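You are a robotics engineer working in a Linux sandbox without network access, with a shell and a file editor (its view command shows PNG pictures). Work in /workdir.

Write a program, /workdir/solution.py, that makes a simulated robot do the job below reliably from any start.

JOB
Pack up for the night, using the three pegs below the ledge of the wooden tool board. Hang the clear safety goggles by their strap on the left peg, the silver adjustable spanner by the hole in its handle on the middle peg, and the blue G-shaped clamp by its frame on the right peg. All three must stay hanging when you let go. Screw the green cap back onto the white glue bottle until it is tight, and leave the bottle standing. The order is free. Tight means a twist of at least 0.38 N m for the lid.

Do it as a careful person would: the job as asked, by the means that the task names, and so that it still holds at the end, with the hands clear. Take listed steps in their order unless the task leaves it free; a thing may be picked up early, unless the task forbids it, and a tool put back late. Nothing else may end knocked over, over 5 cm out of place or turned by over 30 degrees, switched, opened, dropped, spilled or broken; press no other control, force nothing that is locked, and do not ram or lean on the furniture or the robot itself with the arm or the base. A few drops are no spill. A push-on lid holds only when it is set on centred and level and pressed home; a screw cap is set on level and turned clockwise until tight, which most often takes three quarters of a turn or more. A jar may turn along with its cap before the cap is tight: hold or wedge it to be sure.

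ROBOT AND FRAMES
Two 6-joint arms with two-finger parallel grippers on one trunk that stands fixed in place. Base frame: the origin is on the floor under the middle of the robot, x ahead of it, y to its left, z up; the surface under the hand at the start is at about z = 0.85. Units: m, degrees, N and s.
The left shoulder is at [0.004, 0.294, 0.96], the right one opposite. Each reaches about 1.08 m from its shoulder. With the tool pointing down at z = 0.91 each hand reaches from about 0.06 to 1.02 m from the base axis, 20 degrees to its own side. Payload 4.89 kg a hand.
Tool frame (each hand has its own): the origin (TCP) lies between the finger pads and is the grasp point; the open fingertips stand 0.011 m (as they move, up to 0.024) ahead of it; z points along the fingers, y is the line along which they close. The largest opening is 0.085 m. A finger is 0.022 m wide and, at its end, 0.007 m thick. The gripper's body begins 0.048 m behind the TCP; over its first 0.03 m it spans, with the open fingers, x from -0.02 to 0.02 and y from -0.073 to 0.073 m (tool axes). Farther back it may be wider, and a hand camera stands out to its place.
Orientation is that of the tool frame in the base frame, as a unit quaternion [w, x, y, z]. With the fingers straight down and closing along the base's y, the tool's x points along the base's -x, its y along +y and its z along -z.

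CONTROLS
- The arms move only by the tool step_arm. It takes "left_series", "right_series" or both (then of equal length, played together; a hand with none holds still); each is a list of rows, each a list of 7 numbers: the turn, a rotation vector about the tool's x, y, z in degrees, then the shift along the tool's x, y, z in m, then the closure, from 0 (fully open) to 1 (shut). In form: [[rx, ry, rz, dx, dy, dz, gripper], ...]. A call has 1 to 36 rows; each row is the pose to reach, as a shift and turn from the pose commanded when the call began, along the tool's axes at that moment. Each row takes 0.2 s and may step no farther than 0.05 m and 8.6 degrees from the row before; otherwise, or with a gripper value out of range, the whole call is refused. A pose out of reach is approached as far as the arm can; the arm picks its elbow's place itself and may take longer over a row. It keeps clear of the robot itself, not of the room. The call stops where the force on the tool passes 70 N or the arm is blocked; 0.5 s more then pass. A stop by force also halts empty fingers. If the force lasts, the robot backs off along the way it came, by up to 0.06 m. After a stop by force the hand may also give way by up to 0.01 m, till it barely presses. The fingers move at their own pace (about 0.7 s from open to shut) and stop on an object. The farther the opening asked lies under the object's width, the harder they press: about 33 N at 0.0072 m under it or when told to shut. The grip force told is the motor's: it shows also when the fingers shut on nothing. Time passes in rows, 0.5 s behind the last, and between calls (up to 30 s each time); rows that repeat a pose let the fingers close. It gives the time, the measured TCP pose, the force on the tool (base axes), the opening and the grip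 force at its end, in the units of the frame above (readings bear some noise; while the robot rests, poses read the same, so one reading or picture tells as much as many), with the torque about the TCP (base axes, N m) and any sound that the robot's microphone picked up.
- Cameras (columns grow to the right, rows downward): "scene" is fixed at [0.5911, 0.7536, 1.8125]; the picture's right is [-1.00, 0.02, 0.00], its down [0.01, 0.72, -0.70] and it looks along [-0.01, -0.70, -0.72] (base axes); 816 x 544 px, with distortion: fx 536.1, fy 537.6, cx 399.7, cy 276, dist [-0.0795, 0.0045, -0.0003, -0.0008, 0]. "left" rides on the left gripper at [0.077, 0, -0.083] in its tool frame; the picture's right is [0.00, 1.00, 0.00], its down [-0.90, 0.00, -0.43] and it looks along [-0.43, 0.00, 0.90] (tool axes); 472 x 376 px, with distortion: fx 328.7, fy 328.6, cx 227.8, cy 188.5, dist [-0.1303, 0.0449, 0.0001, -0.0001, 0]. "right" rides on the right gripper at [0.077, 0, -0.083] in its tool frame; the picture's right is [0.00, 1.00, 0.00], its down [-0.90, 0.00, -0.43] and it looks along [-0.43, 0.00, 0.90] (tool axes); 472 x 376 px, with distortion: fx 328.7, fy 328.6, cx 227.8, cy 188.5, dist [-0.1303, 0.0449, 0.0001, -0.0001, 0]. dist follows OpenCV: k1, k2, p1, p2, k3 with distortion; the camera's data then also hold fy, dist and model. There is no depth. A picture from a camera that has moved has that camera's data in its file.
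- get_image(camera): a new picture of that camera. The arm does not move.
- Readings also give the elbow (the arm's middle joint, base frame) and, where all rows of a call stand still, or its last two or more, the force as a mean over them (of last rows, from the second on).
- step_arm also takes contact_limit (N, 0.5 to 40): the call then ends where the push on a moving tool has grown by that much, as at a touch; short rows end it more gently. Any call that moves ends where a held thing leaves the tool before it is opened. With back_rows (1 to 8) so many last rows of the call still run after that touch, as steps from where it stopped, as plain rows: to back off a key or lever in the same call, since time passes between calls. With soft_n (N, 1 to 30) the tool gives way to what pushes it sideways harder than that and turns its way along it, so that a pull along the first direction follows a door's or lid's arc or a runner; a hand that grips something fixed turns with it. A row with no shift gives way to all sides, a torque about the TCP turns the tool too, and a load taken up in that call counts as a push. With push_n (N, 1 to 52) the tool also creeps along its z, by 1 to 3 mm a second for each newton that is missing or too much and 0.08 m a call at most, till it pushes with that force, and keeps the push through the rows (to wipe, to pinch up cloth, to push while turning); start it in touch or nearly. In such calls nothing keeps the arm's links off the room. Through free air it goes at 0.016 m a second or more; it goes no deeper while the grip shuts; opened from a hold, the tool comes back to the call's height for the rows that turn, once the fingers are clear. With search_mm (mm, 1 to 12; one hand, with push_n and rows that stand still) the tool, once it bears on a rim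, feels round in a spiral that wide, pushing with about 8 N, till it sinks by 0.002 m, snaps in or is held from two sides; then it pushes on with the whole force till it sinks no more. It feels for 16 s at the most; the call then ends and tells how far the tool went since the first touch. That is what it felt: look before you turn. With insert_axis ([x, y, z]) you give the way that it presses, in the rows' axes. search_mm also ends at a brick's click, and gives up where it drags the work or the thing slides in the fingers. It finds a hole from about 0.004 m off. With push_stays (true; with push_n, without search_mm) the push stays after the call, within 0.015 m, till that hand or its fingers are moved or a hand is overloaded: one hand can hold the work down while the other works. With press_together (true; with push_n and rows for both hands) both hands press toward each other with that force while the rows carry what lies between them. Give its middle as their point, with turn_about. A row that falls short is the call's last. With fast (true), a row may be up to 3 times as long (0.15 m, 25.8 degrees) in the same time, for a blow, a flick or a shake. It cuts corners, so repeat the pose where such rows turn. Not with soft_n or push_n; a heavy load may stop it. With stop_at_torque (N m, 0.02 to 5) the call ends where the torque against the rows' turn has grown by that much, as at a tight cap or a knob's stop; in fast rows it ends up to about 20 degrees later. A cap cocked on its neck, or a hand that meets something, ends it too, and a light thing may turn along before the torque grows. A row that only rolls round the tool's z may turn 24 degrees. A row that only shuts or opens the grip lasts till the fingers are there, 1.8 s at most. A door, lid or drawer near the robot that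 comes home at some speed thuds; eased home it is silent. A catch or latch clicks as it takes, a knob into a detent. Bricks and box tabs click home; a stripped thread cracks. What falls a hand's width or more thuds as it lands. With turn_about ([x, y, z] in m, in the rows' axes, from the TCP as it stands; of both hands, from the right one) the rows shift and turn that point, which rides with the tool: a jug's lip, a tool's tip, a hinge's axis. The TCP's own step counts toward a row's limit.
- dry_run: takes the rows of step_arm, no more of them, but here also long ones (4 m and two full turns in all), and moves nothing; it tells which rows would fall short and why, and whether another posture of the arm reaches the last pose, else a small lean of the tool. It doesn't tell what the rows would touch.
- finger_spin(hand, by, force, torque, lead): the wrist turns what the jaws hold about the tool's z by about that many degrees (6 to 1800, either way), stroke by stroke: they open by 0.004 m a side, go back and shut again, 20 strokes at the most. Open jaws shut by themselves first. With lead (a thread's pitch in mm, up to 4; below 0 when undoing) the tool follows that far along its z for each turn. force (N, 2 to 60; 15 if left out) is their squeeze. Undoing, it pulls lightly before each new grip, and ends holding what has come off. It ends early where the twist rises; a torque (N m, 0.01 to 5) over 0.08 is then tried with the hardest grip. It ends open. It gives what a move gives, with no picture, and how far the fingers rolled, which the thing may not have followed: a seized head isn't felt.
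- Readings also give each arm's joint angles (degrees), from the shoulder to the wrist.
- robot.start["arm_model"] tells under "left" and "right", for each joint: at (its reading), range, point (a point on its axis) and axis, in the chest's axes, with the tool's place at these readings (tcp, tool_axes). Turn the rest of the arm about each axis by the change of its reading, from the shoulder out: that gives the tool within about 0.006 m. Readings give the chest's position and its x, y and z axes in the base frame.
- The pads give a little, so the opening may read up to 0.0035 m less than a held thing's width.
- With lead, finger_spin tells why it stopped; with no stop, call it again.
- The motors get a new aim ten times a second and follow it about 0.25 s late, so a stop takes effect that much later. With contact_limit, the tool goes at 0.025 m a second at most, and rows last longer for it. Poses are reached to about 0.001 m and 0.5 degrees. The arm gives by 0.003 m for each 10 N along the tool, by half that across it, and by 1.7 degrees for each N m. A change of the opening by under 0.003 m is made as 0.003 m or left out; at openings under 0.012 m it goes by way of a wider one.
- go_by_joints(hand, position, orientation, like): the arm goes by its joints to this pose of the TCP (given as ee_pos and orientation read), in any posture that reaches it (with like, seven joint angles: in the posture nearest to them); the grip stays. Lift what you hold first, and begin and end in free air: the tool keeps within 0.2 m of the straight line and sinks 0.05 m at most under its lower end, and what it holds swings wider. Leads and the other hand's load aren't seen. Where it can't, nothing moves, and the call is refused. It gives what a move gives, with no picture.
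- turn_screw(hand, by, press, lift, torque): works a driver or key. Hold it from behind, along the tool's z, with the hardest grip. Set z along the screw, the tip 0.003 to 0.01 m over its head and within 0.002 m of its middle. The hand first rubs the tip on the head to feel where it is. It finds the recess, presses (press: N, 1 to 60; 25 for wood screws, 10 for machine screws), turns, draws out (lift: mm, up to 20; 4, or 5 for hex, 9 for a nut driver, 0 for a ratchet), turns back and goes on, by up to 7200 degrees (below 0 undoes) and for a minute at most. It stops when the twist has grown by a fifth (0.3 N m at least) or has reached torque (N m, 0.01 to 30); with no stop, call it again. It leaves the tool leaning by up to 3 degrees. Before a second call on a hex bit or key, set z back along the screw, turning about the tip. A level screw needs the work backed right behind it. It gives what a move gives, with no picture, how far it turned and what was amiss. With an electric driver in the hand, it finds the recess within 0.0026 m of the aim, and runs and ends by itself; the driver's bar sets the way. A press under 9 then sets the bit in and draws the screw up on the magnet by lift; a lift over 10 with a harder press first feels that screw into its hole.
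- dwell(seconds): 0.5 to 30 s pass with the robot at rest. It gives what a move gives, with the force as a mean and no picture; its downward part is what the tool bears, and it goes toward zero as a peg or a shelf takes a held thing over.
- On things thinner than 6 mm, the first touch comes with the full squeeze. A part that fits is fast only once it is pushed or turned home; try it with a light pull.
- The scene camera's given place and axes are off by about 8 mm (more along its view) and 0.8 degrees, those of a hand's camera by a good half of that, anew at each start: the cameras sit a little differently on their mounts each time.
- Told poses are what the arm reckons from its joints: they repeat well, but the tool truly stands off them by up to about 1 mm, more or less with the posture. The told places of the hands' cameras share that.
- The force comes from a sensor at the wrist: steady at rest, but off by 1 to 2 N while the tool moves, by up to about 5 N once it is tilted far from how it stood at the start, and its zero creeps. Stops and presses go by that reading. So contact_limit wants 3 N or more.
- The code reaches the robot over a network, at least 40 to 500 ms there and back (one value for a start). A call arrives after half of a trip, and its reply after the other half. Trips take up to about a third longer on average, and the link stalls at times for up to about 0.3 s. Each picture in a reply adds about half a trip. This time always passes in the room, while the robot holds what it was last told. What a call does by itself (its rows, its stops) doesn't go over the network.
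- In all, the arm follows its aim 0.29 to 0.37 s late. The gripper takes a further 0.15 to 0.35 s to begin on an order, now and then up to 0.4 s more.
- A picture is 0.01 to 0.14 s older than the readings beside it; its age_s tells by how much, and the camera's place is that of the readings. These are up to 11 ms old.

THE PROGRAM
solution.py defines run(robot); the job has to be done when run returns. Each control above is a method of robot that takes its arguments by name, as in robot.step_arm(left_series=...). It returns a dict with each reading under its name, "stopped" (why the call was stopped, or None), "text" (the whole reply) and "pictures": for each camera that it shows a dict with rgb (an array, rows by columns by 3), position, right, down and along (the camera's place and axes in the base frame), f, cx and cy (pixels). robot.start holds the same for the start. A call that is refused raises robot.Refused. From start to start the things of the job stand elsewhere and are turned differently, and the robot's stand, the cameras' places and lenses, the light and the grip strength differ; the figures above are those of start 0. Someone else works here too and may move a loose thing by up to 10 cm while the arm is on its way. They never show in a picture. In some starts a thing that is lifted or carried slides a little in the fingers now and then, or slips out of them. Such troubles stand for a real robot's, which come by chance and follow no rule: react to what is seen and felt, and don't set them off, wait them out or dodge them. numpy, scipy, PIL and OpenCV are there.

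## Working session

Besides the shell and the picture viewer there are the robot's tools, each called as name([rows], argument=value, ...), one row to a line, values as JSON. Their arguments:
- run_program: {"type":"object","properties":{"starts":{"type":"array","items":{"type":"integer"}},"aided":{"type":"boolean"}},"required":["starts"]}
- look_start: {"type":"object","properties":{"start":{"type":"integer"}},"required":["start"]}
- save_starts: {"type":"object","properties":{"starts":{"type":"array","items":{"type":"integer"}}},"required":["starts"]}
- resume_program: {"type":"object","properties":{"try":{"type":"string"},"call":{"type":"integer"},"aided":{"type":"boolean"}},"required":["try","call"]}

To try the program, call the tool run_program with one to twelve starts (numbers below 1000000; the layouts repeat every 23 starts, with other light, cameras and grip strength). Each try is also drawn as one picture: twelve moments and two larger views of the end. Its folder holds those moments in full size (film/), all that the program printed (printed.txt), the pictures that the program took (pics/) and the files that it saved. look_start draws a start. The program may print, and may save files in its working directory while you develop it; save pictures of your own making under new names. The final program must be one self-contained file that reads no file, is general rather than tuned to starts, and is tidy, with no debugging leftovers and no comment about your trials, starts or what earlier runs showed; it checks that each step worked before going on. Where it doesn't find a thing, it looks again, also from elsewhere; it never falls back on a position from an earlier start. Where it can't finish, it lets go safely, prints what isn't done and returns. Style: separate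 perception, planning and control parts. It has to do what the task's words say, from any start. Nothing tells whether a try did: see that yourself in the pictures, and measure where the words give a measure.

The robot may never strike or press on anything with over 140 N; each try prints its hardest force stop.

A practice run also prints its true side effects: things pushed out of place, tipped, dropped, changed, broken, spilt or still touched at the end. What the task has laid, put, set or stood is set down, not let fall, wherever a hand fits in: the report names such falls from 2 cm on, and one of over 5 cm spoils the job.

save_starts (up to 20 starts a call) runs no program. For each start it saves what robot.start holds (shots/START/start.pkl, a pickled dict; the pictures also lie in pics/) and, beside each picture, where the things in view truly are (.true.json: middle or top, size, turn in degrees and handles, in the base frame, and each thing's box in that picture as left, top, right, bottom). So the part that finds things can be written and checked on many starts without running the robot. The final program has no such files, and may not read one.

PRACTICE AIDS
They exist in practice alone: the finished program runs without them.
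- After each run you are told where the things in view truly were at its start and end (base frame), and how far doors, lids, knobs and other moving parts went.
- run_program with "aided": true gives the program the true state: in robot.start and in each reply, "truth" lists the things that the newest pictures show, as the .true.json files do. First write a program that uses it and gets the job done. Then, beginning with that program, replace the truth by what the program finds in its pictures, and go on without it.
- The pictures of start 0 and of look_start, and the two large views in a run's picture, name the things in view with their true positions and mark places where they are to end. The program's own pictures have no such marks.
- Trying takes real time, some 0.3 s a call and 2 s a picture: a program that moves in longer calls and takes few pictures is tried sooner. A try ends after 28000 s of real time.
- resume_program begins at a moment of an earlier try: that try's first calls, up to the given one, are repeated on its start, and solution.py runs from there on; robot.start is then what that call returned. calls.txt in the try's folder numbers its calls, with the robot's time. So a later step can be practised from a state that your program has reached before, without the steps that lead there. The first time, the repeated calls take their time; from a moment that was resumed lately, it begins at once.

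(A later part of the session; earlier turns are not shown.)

run_program(starts=[1300,1324,1348,1372,1396,1420,1444,1468,1492,1516,1540,1564])

```text
start 1300: the program ran to its end; ended at 412 s after 212 calls; force stops 0; side effects: none; picture: runs/038_start1300/film.png
truly, at the start (base frame, m): g clamp middle [0.354, -0.36, 0.863], turned 133.0 degrees; right peg top [1.01, -0.2, 1.229], turned -90.0 degrees; adjustable spanner middle [0.437, 0.009, 0.858], turned -115.0 degrees; middle peg top [1.01, 0.05, 1.229], turned -90.0 degrees; safety goggles middle [0.339, 0.291, 0.887], turned -97.0 degrees; left peg top [1.01, 0.3, 1.229], turned -90.0 degrees; glue bottle middle [0.478, -0.209, 0.934], turned -169.0 degrees
truly, at the end (base frame, m): g clamp middle [1.008, -0.206, 1.154], turned -100.0 degrees; right peg top [1.01, -0.2, 1.229], turned -90.0 degrees; adjustable spanner middle [1.002, 0.051, 1.131], turned 164.0 degrees; middle peg top [1.01, 0.05, 1.229], turned -90.0 degrees; safety goggles middle [1.003, 0.3, 1.151], turned -100.0 degrees; left peg top [1.01, 0.3, 1.229], turned -90.0 degrees; glue bottle middle [0.476, -0.209, 0.934], turned -172.0 degrees; lid middle [0.476, -0.209, 1.014], turned 78.0 degrees; right dowel middle [0.62, 0.36, 0.898], slid to 0.0 (shut 0.0, open 0.014); left dowel middle [0.62, 0.5, 0.898], slid to 0.0 (shut 0.0, open 0.014); oak rail middle [0.57, -0.4, 0.865], turned -97.0 degrees; dowelled rail middle [0.62, 0.43, 0.87], turned -90.0 degrees; glue brush middle [0.67, -0.38, 0.857], turned -90.0 degrees; drill stop button middle [0.634, 0.784, 1.325], slid to -0.0 (shut 0.0, open 0.004); drill feed lever middle [0.724, 0.722, 1.376], turned to -0.0 degrees (shut 0.0, open 100.0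); wood shaving middle [0.54, -0.6, 0.852], turned -128.0 degrees
truly, parts that move: right dowel slides from 0 (shut) to 14 (open) mm: 0 at the start, 0 to 0 on the way, 0 at the end; left dowel slides from 0 (shut) to 14 (open) mm: 0 at the start, 0 to 0 on the way, 0 at the end; drill feed lever turns from 0 (shut) to 100 (open) degrees: -0 at the start, -0 to -0 on the way, -0 at the end; drill stop button slides from 0 (shut) to 4 (open) mm: -0 at the start, -0 to -0 on the way, -0 at the end; drill guard turns from 0 (shut) to 100 (open) degrees: 0 at the start, 0 to 0 on the way, 0 at the end; left bench drawer slides from 0 (shut) to 360 (open) mm: 0 at the start, 0 to 0 on the way, 0 at the end; middle bench drawer slides from 0 (shut) to 360 (open) mm: 0 at the start, 0 to 0 on the way, 0 at the end; right bench drawer slides from 0 (shut) to 360 (open) mm: 0 at the start, 0 to 0 on the way, 0 at the end
The cap is tightened to 0.55 N m.
Done.

start 1324: the program ran to its end; ended at 645 s after 320 calls; force stops 0; side effects: none; picture: runs/038_start1324/film.png
truly, at the start (base frame, m): g clamp middle [0.421, -0.412, 0.863], turned 122.0 degrees; right peg top [1.01, -0.3, 1.229], turned -90.0 degrees; adjustable spanner middle [0.447, -0.078, 0.858], turned -90.0 degrees; middle peg top [1.01, -0.05, 1.229], turned -90.0 degrees; safety goggles middle [0.4, 0.249, 0.887], turned -20.0 degrees; left peg top [1.01, 0.2, 1.229], turned -90.0 degrees; glue bottle middle [0.337, -0.08, 0.934], turned 56.0 degrees; lid middle [0.33, -0.25, 0.858], turned -90.0 degrees
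truly, at the end (base frame, m): g clamp middle [1.008, -0.306, 1.154], turned -89.0 degrees; right peg top [1.01, -0.3, 1.229], turned -90.0 degrees; adjustable spanner middle [1.0, -0.048, 1.132], turned 132.0 degrees; middle peg top [1.01, -0.05, 1.229], turned -90.0 degrees; safety goggles middle [0.65, 0.31, 0.903], turned 92.0 degrees; left peg top [1.01, 0.2, 1.229], turned -90.0 degrees; glue bottle middle [0.339, -0.082, 0.934], turned 53.0 degrees; drill stop button middle [0.635, 0.684, 1.325], slid to -0.0 (shut 0.0, open 0.004); drill guard middle [0.652, 0.702, 1.189], turned to 0.0 degrees (shut 0.0, open 100.0); drill feed lever middle [0.724, 0.622, 1.376], turned to -0.0 degrees (shut 0.0, open 100.0); drill quill middle [0.7, 0.7, 1.284], slid to -0.0 (shut 0.0, open 0.06); oak rail middle [0.57, -0.5, 0.865], turned -97.0 degrees; dowelled rail middle [0.625, 0.337, 0.87], turned -88.0 degrees; lid middle [0.339, -0.082, 1.014], turned 10.0 degrees; walnut offcut middle [0.38, 0.52, 0.862], turned -90.0 degrees; walnut board middle [0.6, -0.24, 0.861], turned -82.0 degrees
truly, parts that move: right dowel slides from 0 (shut) to 14 (open) mm: 0 at the start, 0 to 0 on the way, 0 at the end; left dowel slides from 0 (shut) to 14 (open) mm: 0 at the start, 0 to 0 on the way, 0 at the end; drill feed lever turns from 0 (shut) to 100 (open) degrees: -0 at the start, -0 to -0 on the way, -0 at the end; drill chuck turns from 0 (shut) to 360 (open) degrees: 0 at the start, 0 to 0 on the way, 0 at the end; drill quill slides from 0 (shut) to 60 (open) mm: -0 at the start, -0 to -0 on the way, -0 at the end; left bench drawer slides from 0 (shut) to 360 (open) mm: 0 at the start, 0 to 0 on the way, 0 at the end; drill belt lid turns from 0 (shut) to 105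 (open) degrees: -0 at the start, -0 to -0 on the way, -0 at the end; middle bench drawer slides from 0 (shut) to 360 (open) mm: 0 at the start, 0 to 0 on the way, 0 at the end
Setback: the goggles slipped out of the fingers.
Setback: the fingers did not come down on the bench round the goggles.
Setback: the fingers did not come down on the bench round the goggles.
Setback: the fingers did not come down on the bench round the goggles.
Setback: the fingers did not come down on the bench round the goggles.
Setback: the fingers did not come down on the bench round the goggles.
Setback: the fingers did not come down on the bench round the goggles.
Setback: the fingers did not come down on the bench round the goggles.
Setback: the fingers did not come down on the bench round the goggles.
Setback: the fingers did not come down on the bench round the goggles.
The cap is tightened to 0.62 N m.
Not done: hanging the goggles: the fingers did not come down on the bench round the goggles

start 1348: the program ran to its end; ended at 504 s after 237 calls; force stops 0; side effects: none; picture: runs/038_start1348/film.png
truly, at the start (base frame, m): g clamp middle [0.398, -0.405, 0.863], turned -20.0 degrees; right peg top [1.01, -0.2, 1.229], turned -90.0 degrees; adjustable spanner middle [0.43, -0.02, 0.858], turned -90.0 degrees; middle peg top [1.01, 0.05, 1.229], turned -90.0 degrees; safety goggles middle [0.349, 0.249, 0.887], turned 40.0 degrees; left peg top [1.01, 0.3, 1.229], turned -90.0 degrees; glue bottle middle [0.356, -0.033, 0.934], turned 3.0 degrees
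truly, at the end (base frame, m): g clamp middle [1.011, -0.206, 1.154], turned -100.0 degrees; right peg top [1.01, -0.2, 1.229], turned -90.0 degrees; adjustable spanner middle [0.999, 0.052, 1.132], turned 110.0 degrees; middle peg top [1.01, 0.05, 1.229], turned -90.0 degrees; safety goggles middle [1.004, 0.299, 1.15], turned -92.0 degrees; left peg top [1.01, 0.3, 1.229], turned -90.0 degrees; glue bottle middle [0.356, -0.035, 0.934], turned 3.0 degrees; right dowel middle [0.62, 0.36, 0.898], slid to 0.0 (shut 0.0, open 0.014); oak rail middle [0.57, -0.4, 0.865], turned -97.0 degrees; dowelled rail middle [0.62, 0.43, 0.87], turned -90.0 degrees; glue brush middle [0.67, -0.38, 0.857], turned -90.0 degrees; wood shaving middle [0.54, -0.6, 0.852], turned -128.0 degrees
truly, parts that move: right dowel slides from 0 (shut) to 14 (open) mm: 0 at the start, 0 to 0 on the way, 0 at the end; left dowel slides from 0 (shut) to 14 (open) mm: 0 at the start, 0 to 0 on the way, 0 at the end; middle bench drawer slides from 0 (shut) to 360 (open) mm: 0 at the start, 0 to 0 on the way, 0 at the end
The cap is tightened to 0.57 N m.
Done.

start 1372: the program ran to its end; ended at 516 s after 243 calls; force stops 0; side effects: none; picture: runs/038_start1372/film.png
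truly, at the start (base frame, m): g clamp middle [0.356, -0.391, 0.863], turned 106.0 degrees; right peg top [0.96, -0.25, 1.229], turned -90.0 degrees; adjustable spanner middle [0.348, -0.026, 0.858], turned 43.0 degrees; middle peg top [0.96, 0.0, 1.229], turned -90.0 degrees; safety goggles middle [0.324, 0.248, 0.887], turned -70.0 degrees; left peg top [0.96, 0.25, 1.229], turned -90.0 degrees; glue bottle middle [0.43, -0.21, 0.934], turned -90.0 degrees
truly, at the end (base frame, m): g clamp middle [0.961, -0.257, 1.154], turned -92.0 degrees; right peg top [0.96, -0.25, 1.229], turned -90.0 degrees; adjustable spanner middle [0.951, 0.002, 1.131], turned 137.0 degrees; middle peg top [0.96, 0.0, 1.229], turned -90.0 degrees; safety goggles middle [0.952, 0.253, 1.152], turned -104.0 degrees; left peg top [0.96, 0.25, 1.229], turned -90.0 degrees; glue bottle middle [0.431, -0.212, 0.934], turned -89.0 degrees; lid middle [0.431, -0.212, 1.014], turned -27.0 degrees; drill feed lever middle [0.674, 0.672, 1.376], turned to -0.0 degrees (shut 0.0, open 100.0); oak rail middle [0.52, -0.45, 0.865], turned -97.0 degrees; dowelled rail middle [0.57, 0.38, 0.87], turned -90.0 degrees; drill quill middle [0.65, 0.75, 1.284], slid to -0.0 (shut 0.0, open 0.06); drill chuck middle [0.65, 0.75, 1.192], turned to 0.0 degrees (shut 0.0, open 360.0); glue brush middle [0.62, -0.43, 0.857], turned -90.0 degrees; glue pot middle [0.7, -0.39, 0.873], turned -90.0 degrees; walnut board middle [0.55, -0.19, 0.861], turned -82.0 degrees
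truly, parts that move: right dowel slides from 0 (shut) to 14 (open) mm: 0 at the start, 0 to 0 on the way, 0 at the end; left dowel slides from 0 (shut) to 14 (open) mm: 0 at the start, 0 to 0 on the way, 0 at the end; drill feed lever turns from 0 (shut) to 100 (open) degrees: -0 at the start, -0 to -0 on the way, -0 at the end; drill stop button slides from 0 (shut) to 4 (open) mm: -0 at the start, -0 to -0 on the way, -0 at the end; drill guard turns from 0 (shut) to 100 (open) degrees: 0 at the start, 0 to 0 on the way, 0 at the end; drill chuck turns from 0 (shut) to 360 (open) degrees: 0 at the start, 0 to 0 on the way, 0 at the end; drill quill slides from 0 (shut) to 60 (open) mm: -0 at the start, -0 to -0 on the way, -0 at the end; left bench drawer slides from 0 (shut) to 360 (open) mm: 0 at the start, 0 to 0 on the way, 0 at the end
Setback: the spanner slipped out of the fingers.
The cap is tightened to 0.60 N m.
Done.

start 1396: the program ran to its end; ended at 391 s after 202 calls; force stops 0; side effects: none; picture: runs/038_start1396/film.png
truly, at the start (base frame, m): g clamp middle [0.389, -0.427, 0.863], turned 69.0 degrees; right peg top [1.06, -0.3, 1.229], turned -90.0 degrees; adjustable spanner middle [0.402, -0.123, 0.858], turned 27.0 degrees; middle peg top [1.06, -0.05, 1.229], turned -90.0 degrees; safety goggles middle [0.373, 0.11, 0.887], turned -100.0 degrees; left peg top [1.06, 0.2, 1.229], turned -90.0 degrees; glue bottle middle [0.53, -0.26, 0.934], turned -90.0 degrees; lid middle [0.38, -0.25, 0.858], turned -90.0 degrees
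truly, at the end (base frame, m): g clamp middle [1.056, -0.306, 1.154], turned -97.0 degrees; right peg top [1.06, -0.3, 1.229], turned -90.0 degrees; adjustable spanner middle [1.05, -0.05, 1.132], turned -156.0 degrees; middle peg top [1.06, -0.05, 1.229], turned -90.0 degrees; safety goggles middle [1.053, 0.2, 1.151], turned -100.0 degrees; left peg top [1.06, 0.2, 1.229], turned -90.0 degrees; glue bottle middle [0.531, -0.26, 0.934], turned -89.0 degrees; lid middle [0.531, -0.26, 1.014], turned -34.0 degrees; left dowel middle [0.67, 0.4, 0.898], slid to 0.0 (shut 0.0, open 0.014); drill feed lever middle [0.774, 0.622, 1.376], turned to -0.0 degrees (shut 0.0, open 100.0); ash offcut middle [0.365, 0.49, 0.862], turned -60.0 degrees; right dowel middle [0.67, 0.26, 0.898], slid to 0.0 (shut 0.0, open 0.014); oak rail middle [0.62, -0.5, 0.865], turned -97.0 degrees; dowelled rail middle [0.67, 0.33, 0.87], turned -90.0 degrees; walnut board middle [0.65, -0.24, 0.861], turned -82.0 degrees
truly, parts that move: right dowel slides from 0 (shut) to 14 (open) mm: 0 at the start, 0 to 0 on the way, 0 at the end; left dowel slides from 0 (shut) to 14 (open) mm: 0 at the start, 0 to 0 on the way, 0 at the end; drill feed lever turns from 0 (shut) to 100 (open) degrees: -0 at the start, -0 to -0 on the way, -0 at the end; middle bench drawer slides from 0 (shut) to 360 (open) mm: 0 at the start, 0 to 0 on the way, 0 at the end
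The cap is tightened to 0.56 N m.
Done.

start 1420: the program ran to its end; ended at 435 s after 210 calls; force stops 0; side effects: none; picture: runs/038_start1420/film.png
truly, at the start (base frame, m): g clamp middle [0.468, -0.26, 0.863], turned 87.0 degrees; right peg top [1.06, -0.2, 1.229], turned -90.0 degrees; adjustable spanner middle [0.455, 0.0, 0.858], turned -90.0 degrees; middle peg top [1.06, 0.05, 1.229], turned -90.0 degrees; safety goggles middle [0.412, 0.319, 0.887], turned 53.0 degrees; left peg top [1.06, 0.3, 1.229], turned -90.0 degrees; glue bottle middle [0.531, -0.052, 0.934], turned -176.0 degrees
truly, at the end (base frame, m): g clamp middle [1.055, -0.206, 1.154], turned -100.0 degrees; right peg top [1.06, -0.2, 1.229], turned -90.0 degrees; adjustable spanner middle [1.051, 0.051, 1.132], turned 159.0 degrees; middle peg top [1.06, 0.05, 1.229], turned -90.0 degrees; safety goggles middle [1.042, 0.298, 1.152], turned -92.0 degrees; left peg top [1.06, 0.3, 1.229], turned -90.0 degrees; glue bottle middle [0.531, -0.052, 0.934], turned -176.0 degrees; right dowel middle [0.67, 0.36, 0.898], slid to 0.0 (shut 0.0, open 0.014); oak rail middle [0.62, -0.4, 0.865], turned -97.0 degrees; left dowel middle [0.67, 0.5, 0.898], slid to 0.0 (shut 0.0, open 0.014); dowelled rail middle [0.67, 0.43, 0.87], turned -90.0 degrees; ash offcut middle [0.365, 0.59, 0.862], turned -60.0 degrees; walnut offcut middle [0.43, 0.62, 0.862], turned -90.0 degrees; drill stop button middle [0.685, 0.784, 1.325], slid to -0.0 (shut 0.0, open 0.004); glue brush middle [0.72, -0.38, 0.857], turned -90.0 degrees; wood shaving middle [0.59, -0.6, 0.852], turned -128.0 degrees
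truly, parts that move: right dowel slides from 0 (shut) to 14 (open) mm: 0 at the start, 0 to 0 on the way, 0 at the end; left dowel slides from 0 (shut) to 14 (open) mm: 0 at the start, 0 to 0 on the way, 0 at the end; drill stop button slides from 0 (shut) to 4 (open) mm: -0 at the start, -0 to -0 on the way, -0 at the end; left bench drawer slides from 0 (shut) to 360 (open) mm: 0 at the start, 0 to 0 on the way, 0 at the end; drill feed lever turns from 0 (shut) to 100 (open) degrees: -0 at the start, -0 to -0 on the way, -0 at the end; middle bench drawer slides from 0 (shut) to 360 (open) mm: 0 at the start, 0 to 0 on the way, 0 at the end; drill guard turns from 0 (shut) to 100 (open) degrees: 0 at the start, 0 to 0 on the way, 0 at the end; drill chuck turns from 0 (shut) to 360 (open) degrees: 0 at the start, 0 to 0 on the way, 0 at the end
The cap is tightened to 0.53 N m.
Done.

start 1444: the program ran to its end; ended at 493 s after 261 calls; force stops 0; side effects: none; picture: runs/038_start1444/film.png
truly, at the start (base frame, m): g clamp middle [0.351, -0.459, 0.863], turned -48.0 degrees; adjustable spanner middle [0.408, -0.088, 0.858], turned 36.0 degrees; safety goggles middle [0.338, 0.156, 0.887], turned -174.0 degrees; glue bottle middle [0.428, -0.256, 0.934], turned -106.0 degrees; lid middle [0.33, -0.25, 0.858], turned -90.0 degrees
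truly, at the end (base frame, m): g clamp middle [1.008, -0.306, 1.154], turned -100.0 degrees; adjustable spanner middle [0.999, -0.048, 1.132], turned 142.0 degrees; safety goggles middle [1.002, 0.201, 1.151], turned -101.0 degrees; left peg top [1.01, 0.2, 1.229], turned -90.0 degrees; glue bottle middle [0.447, -0.257, 0.934], turned -107.0 degrees; lid middle [0.447, -0.257, 1.014], turned -122.0 degrees; drill guard middle [0.652, 0.702, 1.189], turned to 0.0 degrees (shut 0.0, open 100.0); drill feed lever middle [0.724, 0.622, 1.376], turned to -0.0 degrees (shut 0.0, open 100.0); drill quill middle [0.7, 0.7, 1.284], slid to -0.0 (shut 0.0, open 0.06); drill chuck middle [0.7, 0.7, 1.192], turned to 0.0 degrees (shut 0.0, open 360.0); oak rail middle [0.57, -0.5, 0.865], turned -97.0 degrees; dowelled rail middle [0.62, 0.33, 0.87], turned -90.0 degrees; walnut offcut middle [0.38, 0.52, 0.862], turned -90.0 degrees; walnut block middle [0.48, 0.58, 0.867], turned -96.0 degrees; walnut board middle [0.6, -0.24, 0.861], turned -82.0 degrees; ash offcut middle [0.315, 0.49, 0.862], turned -60.0 degrees
truly, parts that move: right dowel slides from 0 (shut) to 14 (open) mm: 0 at the start, 0 to 0 on the way, 0 at the end; left dowel slides from 0 (shut) to 14 (open) mm: 0 at the start, 0 to 0 on the way, 0 at the end; drill feed lever turns from 0 (shut) to 100 (open) degrees: -0 at the start, -0 to -0 on the way, -0 at the end; drill guard turns from 0 (shut) to 100 (open) degrees: 0 at the start, 0 to 0 on the way, 0 at the end; drill chuck turns from 0 (shut) to 360 (open) degrees: 0 at the start, 0 to 0 on the way, 0 at the end; drill quill slides from 0 (shut) to 60 (open) mm: -0 at the start, -0 to -0 on the way, -0 at the end; middle bench drawer slides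 from 0 (shut) to 360 (open) mm: 0 at the start, 0 to 0 on the way, 0 at the end
Setback: the spanner slipped out of the fingers.
The cap is tightened to 0.56 N m.
Done.

start 1468: the program ran to its end; ended at 458 s after 239 calls; force stops 0; side effects: none; picture: runs/038_start1468/film.png
truly, at the start (base frame, m): g clamp middle [0.36, -0.321, 0.863], turned 27.0 degrees; right peg top [1.01, -0.2, 1.229], turned -90.0 degrees; adjustable spanner middle [0.376, 0.05, 0.858], turned -72.0 degrees; middle peg top [1.01, 0.05, 1.229], turned -90.0 degrees; safety goggles middle [0.35, 0.324, 0.887], turned -121.0 degrees; left peg top [1.01, 0.3, 1.229], turned -90.0 degrees; glue bottle middle [0.473, -0.11, 0.934], turned 158.0 degrees; lid middle [0.33, -0.15, 0.858], turned -90.0 degrees
truly, at the end (base frame, m): g clamp middle [1.007, -0.205, 1.154], turned -102.0 degrees; right peg top [1.01, -0.2, 1.229], turned -90.0 degrees; adjustable spanner middle [0.999, 0.052, 1.132], turned 135.0 degrees; middle peg top [1.01, 0.05, 1.229], turned -90.0 degrees; safety goggles middle [1.003, 0.301, 1.151], turned -99.0 degrees; left peg top [1.01, 0.3, 1.229], turned -90.0 degrees; glue bottle middle [0.474, -0.111, 0.934], turned 158.0 degrees; lid middle [0.474, -0.111, 1.014], turned -29.0 degrees; oak rail middle [0.57, -0.4, 0.865], turned -97.0 degrees; dowelled rail middle [0.62, 0.43, 0.87], turned -90.0 degrees; glue brush middle [0.67, -0.38, 0.857], turned -90.0 degrees; drill feed lever middle [0.724, 0.722, 1.376], turned to -0.0 degrees (shut 0.0, open 100.0); wood shaving middle [0.54, -0.6, 0.852], turned -128.0 degrees; walnut offcut middle [0.38, 0.62, 0.862], turned -90.0 degrees
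truly, parts that move: right dowel slides from 0 (shut) to 14 (open) mm: 0 at the start, 0 to 0 on the way, 0 at the end; left dowel slides from 0 (shut) to 14 (open) mm: 0 at the start, 0 to 0 on the way, 0 at the end; drill feed lever turns from 0 (shut) to 100 (open) degrees: -0 at the start, -0 to -0 on the way, -0 at the end; drill stop button slides from 0 (shut) to 4 (open) mm: -0 at the start, -0 to -0 on the way, -0 at the end; drill guard turns from 0 (shut) to 100 (open) degrees: 0 at the start, 0 to 0 on the way, 0 at the end; left bench drawer slides from 0 (shut) to 360 (open) mm: 0 at the start, 0 to 0 on the way, 0 at the end; middle bench drawer slides from 0 (shut) to 360 (open) mm: 0 at the start, 0 to 0 on the way, 0 at the end; drill chuck turns from 0 (shut) to 360 (open) degrees: 0 at the start, 0 to 0 on the way, 0 at the end
Setback: the spanner's hole did not go onto the peg.
The cap is tightened to 0.55 N m.
Done.

start 1492: the program ran to its end; ended at 450 s after 207 calls; force stops 0; side effects: none; picture: runs/038_start1492/film.png
truly, at the start (base frame, m): g clamp middle [0.388, -0.282, 0.863], turned -163.0 degrees; right peg top [1.06, -0.2, 1.229], turned -90.0 degrees; adjustable spanner middle [0.453, 0.034, 0.858], turned 1.0 degrees; middle peg top [1.06, 0.05, 1.229], turned -90.0 degrees; safety goggles middle [0.417, 0.253, 0.887], turned 87.0 degrees; left peg top [1.06, 0.3, 1.229], turned -90.0 degrees; glue bottle middle [0.497, -0.099, 0.934], turned 40.0 degrees; lid middle [0.38, -0.15, 0.858], turned -90.0 degrees
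truly, at the end (base frame, m): g clamp middle [1.063, -0.207, 1.154], turned -89.0 degrees; right peg top [1.06, -0.2, 1.229], turned -90.0 degrees; adjustable spanner middle [1.049, 0.051, 1.132], turned 141.0 degrees; middle peg top [1.06, 0.05, 1.229], turned -90.0 degrees; safety goggles middle [1.053, 0.299, 1.151], turned -93.0 degrees; left peg top [1.06, 0.3, 1.229], turned -90.0 degrees; glue bottle middle [0.498, -0.1, 0.934], turned 41.0 degrees; oak rail middle [0.62, -0.4, 0.865], turned -97.0 degrees; dowelled rail middle [0.67, 0.43, 0.87], turned -90.0 degrees; walnut offcut middle [0.43, 0.62, 0.862], turned -90.0 degrees; glue brush middle [0.72, -0.38, 0.857], turned -90.0 degrees; wood shaving middle [0.59, -0.6, 0.852], turned -128.0 degrees
truly, parts that move: right dowel slides from 0 (shut) to 14 (open) mm: 0 at the start, 0 to 0 on the way, 0 at the end; left dowel slides from 0 (shut) to 14 (open) mm: 0 at the start, 0 to 0 on the way, 0 at the end; middle bench drawer slides from 0 (shut) to 360 (open) mm: 0 at the start, 0 to 0 on the way, 0 at the end; drill feed lever turns from 0 (shut) to 100 (open) degrees: -0 at the start, -0 to -0 on the way, -0 at the end; drill guard turns from 0 (shut) to 100 (open) degrees: 0 at the start, 0 to 0 on the way, 0 at the end
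The cap is tightened to 0.54 N m.
Done.

start 1516: the program ran to its end; ended at 443 s after 221 calls; force stops 0; side effects: none; picture: runs/038_start1516/film.png
truly, at the start (base frame, m): g clamp middle [0.337, -0.354, 0.863], turned 155.0 degrees; right peg top [1.01, -0.25, 1.229], turned -90.0 degrees; adjustable spanner middle [0.447, -0.008, 0.858], turned -66.0 degrees; middle peg top [1.01, 0.0, 1.229], turned -90.0 degrees; safety goggles middle [0.411, 0.253, 0.887], turned -14.0 degrees; left peg top [1.01, 0.25, 1.229], turned -90.0 degrees; glue bottle middle [0.396, -0.192, 0.934], turned -179.0 degrees
truly, at the end (base frame, m): g clamp middle [1.006, -0.255, 1.154], turned -95.0 degrees; right peg top [1.01, -0.25, 1.229], turned -90.0 degrees; adjustable spanner middle [0.999, 0.002, 1.132], turned 125.0 degrees; middle peg top [1.01, 0.0, 1.229], turned -90.0 degrees; safety goggles middle [1.004, 0.25, 1.15], turned -94.0 degrees; left peg top [1.01, 0.25, 1.229], turned -90.0 degrees; glue bottle middle [0.441, -0.193, 0.934], turned 180.0 degrees; lid middle [0.441, -0.193, 1.014], turned -114.0 degrees; left dowel middle [0.62, 0.45, 0.898], slid to 0.0 (shut 0.0, open 0.014); right dowel middle [0.62, 0.31, 0.898], slid to 0.0 (shut 0.0, open 0.014); oak rail middle [0.57, -0.45, 0.865], turned -97.0 degrees; drill feed lever middle [0.724, 0.672, 1.376], turned to -0.0 degrees (shut 0.0, open 100.0); dowelled rail middle [0.62, 0.38, 0.87], turned -90.0 degrees; glue brush middle [0.67, -0.43, 0.857], turned -90.0 degrees; walnut board middle [0.6, -0.19, 0.861], turned -82.0 degrees
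truly, parts that move: right dowel slides from 0 (shut) to 14 (open) mm: 0 at the start, 0 to 0 on the way, 0 at the end; left dowel slides from 0 (shut) to 14 (open) mm: 0 at the start, 0 to 0 on the way, 0 at the end; drill feed lever turns from 0 (shut) to 100 (open) degrees: -0 at the start, -0 to -0 on the way, -0 at the end; right bench drawer slides from 0 (shut) to 360 (open) mm: 0 at the start, 0 to 0 on the way, 0 at the end; middle bench drawer slides from 0 (shut) to 360 (open) mm: 0 at the start, 0 to 0 on the way, 0 at the end
The cap is tightened to 0.57 N m.
Done.

start 1540: the program ran to its end; ended at 506 s after 238 calls; force stops 0; side effects: none; picture: runs/038_start1540/film.png
truly, at the start (base frame, m): g clamp middle [0.327, -0.345, 0.863], turned 7.0 degrees; right peg top [0.96, -0.3, 1.229], turned -90.0 degrees; adjustable spanner middle [0.378, -0.095, 0.858], turned -89.0 degrees; middle peg top [0.96, -0.05, 1.229], turned -90.0 degrees; safety goggles middle [0.31, 0.266, 0.887], turned 57.0 degrees; left peg top [0.96, 0.2, 1.229], turned -90.0 degrees; glue bottle middle [0.258, -0.137, 0.934], turned -68.0 degrees; lid middle [0.28, -0.25, 0.858], turned -90.0 degrees
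truly, at the end (base frame, m): g clamp middle [0.958, -0.306, 1.154], turned -96.0 degrees; right peg top [0.96, -0.3, 1.229], turned -90.0 degrees; adjustable spanner middle [0.933, -0.05, 1.133], turned -160.0 degrees; middle peg top [0.96, -0.05, 1.229], turned -90.0 degrees; safety goggles middle [0.944, 0.199, 1.151], turned -86.0 degrees; left peg top [0.96, 0.2, 1.229], turned -90.0 degrees; drill feed lever middle [0.674, 0.622, 1.376], turned to -0.0 degrees (shut 0.0, open 100.0); left dowel middle [0.57, 0.4, 0.898], slid to 0.0 (shut 0.0, open 0.014); right dowel middle [0.57, 0.26, 0.898], slid to 0.0 (shut 0.0, open 0.014); dowelled rail middle [0.57, 0.33, 0.87], turned -90.0 degrees; oak rail middle [0.52, -0.5, 0.865], turned -97.0 degrees; walnut board middle [0.55, -0.24, 0.861], turned -82.0 degrees; glue brush middle [0.62, -0.48, 0.857], turned -90.0 degrees; walnut offcut middle [0.33, 0.52, 0.862], turned -90.0 degrees; glue pot middle [0.7, -0.44, 0.873], turned -90.0 degrees; ash offcut middle [0.265, 0.49, 0.862], turned -60.0 degrees
truly, parts that move: right dowel slides from 0 (shut) to 14 (open) mm: 0 at the start, 0 to 0 on the way, 0 at the end; drill feed lever turns from 0 (shut) to 100 (open) degrees: -0 at the start, -0 to -0 on the way, -0 at the end; left dowel slides from 0 (shut) to 14 (open) mm: 0 at the start, 0 to 0 on the way, 0 at the end; left bench drawer slides from 0 (shut) to 360 (open) mm: 0 at the start, 0 to 0 on the way, 0 at the end; middle bench drawer slides from 0 (shut) to 360 (open) mm: 0 at the start, 0 to 0 on the way, 0 at the end
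Setback: the clamp slipped out of the fingers.
The cap is tightened to 0.55 N m.
Done.

start 1564: the program ran to its end; ended at 436 s after 202 calls; force stops 0; side effects: none; picture: runs/038_start1564/film.png
truly, at the start (base frame, m): g clamp middle [0.372, -0.392, 0.863], turned -3.0 degrees; right peg top [1.01, -0.2, 1.229], turned -90.0 degrees; adjustable spanner middle [0.34, -0.013, 0.858], turned -9.0 degrees; middle peg top [1.01, 0.05, 1.229], turned -90.0 degrees; safety goggles middle [0.344, 0.216, 0.887], turned -92.0 degrees; left peg top [1.01, 0.3, 1.229], turned -90.0 degrees; glue bottle middle [0.439, -0.282, 0.934], turned -25.0 degrees; lid middle [0.33, -0.15, 0.858], turned -90.0 degrees
truly, at the end (base frame, m): g clamp middle [1.006, -0.206, 1.154], turned -105.0 degrees; right peg top [1.01, -0.2, 1.229], turned -90.0 degrees; adjustable spanner middle [1.0, 0.051, 1.132], turned 139.0 degrees; middle peg top [1.01, 0.05, 1.229], turned -90.0 degrees; safety goggles middle [1.004, 0.299, 1.15], turned -94.0 degrees; left peg top [1.01, 0.3, 1.229], turned -90.0 degrees; glue bottle middle [0.439, -0.283, 0.934], turned -25.0 degrees; lid middle [0.439, -0.283, 1.014], turned 83.0 degrees; oak rail middle [0.57, -0.4, 0.865], turned -97.0 degrees; dowelled rail middle [0.62, 0.43, 0.87], turned -90.0 degrees; glue brush middle [0.67, -0.38, 0.857], turned -90.0 degrees; drill feed lever middle [0.724, 0.722, 1.376], turned to -0.0 degrees (shut 0.0, open 100.0); wood shaving middle [0.54, -0.6, 0.852], turned -128.0 degrees
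truly, parts that move: right dowel slides from 0 (shut) to 14 (open) mm: 0 at the start, 0 to 0 on the way, 0 at the end; left dowel slides from 0 (shut) to 14 (open) mm: 0 at the start, 0 to 0 on the way, 0 at the end; drill feed lever turns from 0 (shut) to 100 (open) degrees: -0 at the start, -0 to -0 on the way, -0 at the end; middle bench drawer slides from 0 (shut) to 360 (open) mm: 0 at the start, 0 to 0 on the way, 0 at the end
The cap is tightened to 0.56 N m.
Done.
```

```bash
cd /workdir; ls runs | tail -30; ls runs/038_start1324; cat runs/038_start1324/printed.txt; cmp solution.py dev/final_v2.py && echo same; wc -l solution.py
```

```text
035_start722
035_start724
035_start727
035_start730
035_start734
036_start1012
036_start1036
036_start1060
036_start1084
036_start1108
036_start1132
036_start1156
036_start1180
036_start1204
036_start1228
036_start1252
036_start1276
037_start1204
038_start1300
038_start1324
038_start1348
038_start1372
038_start1396
038_start1420
038_start1444
038_start1468
038_start1492
038_start1516
038_start1540
038_start1564
calls.txt
film
film.png
pics
printed.txt
solution.py
Setback: the goggles slipped out of the fingers.
Setback: the fingers did not come down on the bench round the goggles.
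Setback: the fingers did not come down on the bench round the goggles.
Setback: the fingers did not come down on the bench round the goggles.
Setback: the fingers did not come down on the bench round the goggles.
Setback: the fingers did not come down on the bench round the goggles.
Setback: the fingers did not come down on the bench round the goggles.
Setback: the fingers did not come down on the bench round the goggles.
Setback: the fingers did not come down on the bench round the goggles.
Setback: the fingers did not come down on the bench round the goggles.
The cap is tightened to 0.62 N m.
Not done: hanging the goggles: the fingers did not come down on the bench round the goggles
same
1893 solution.py
```

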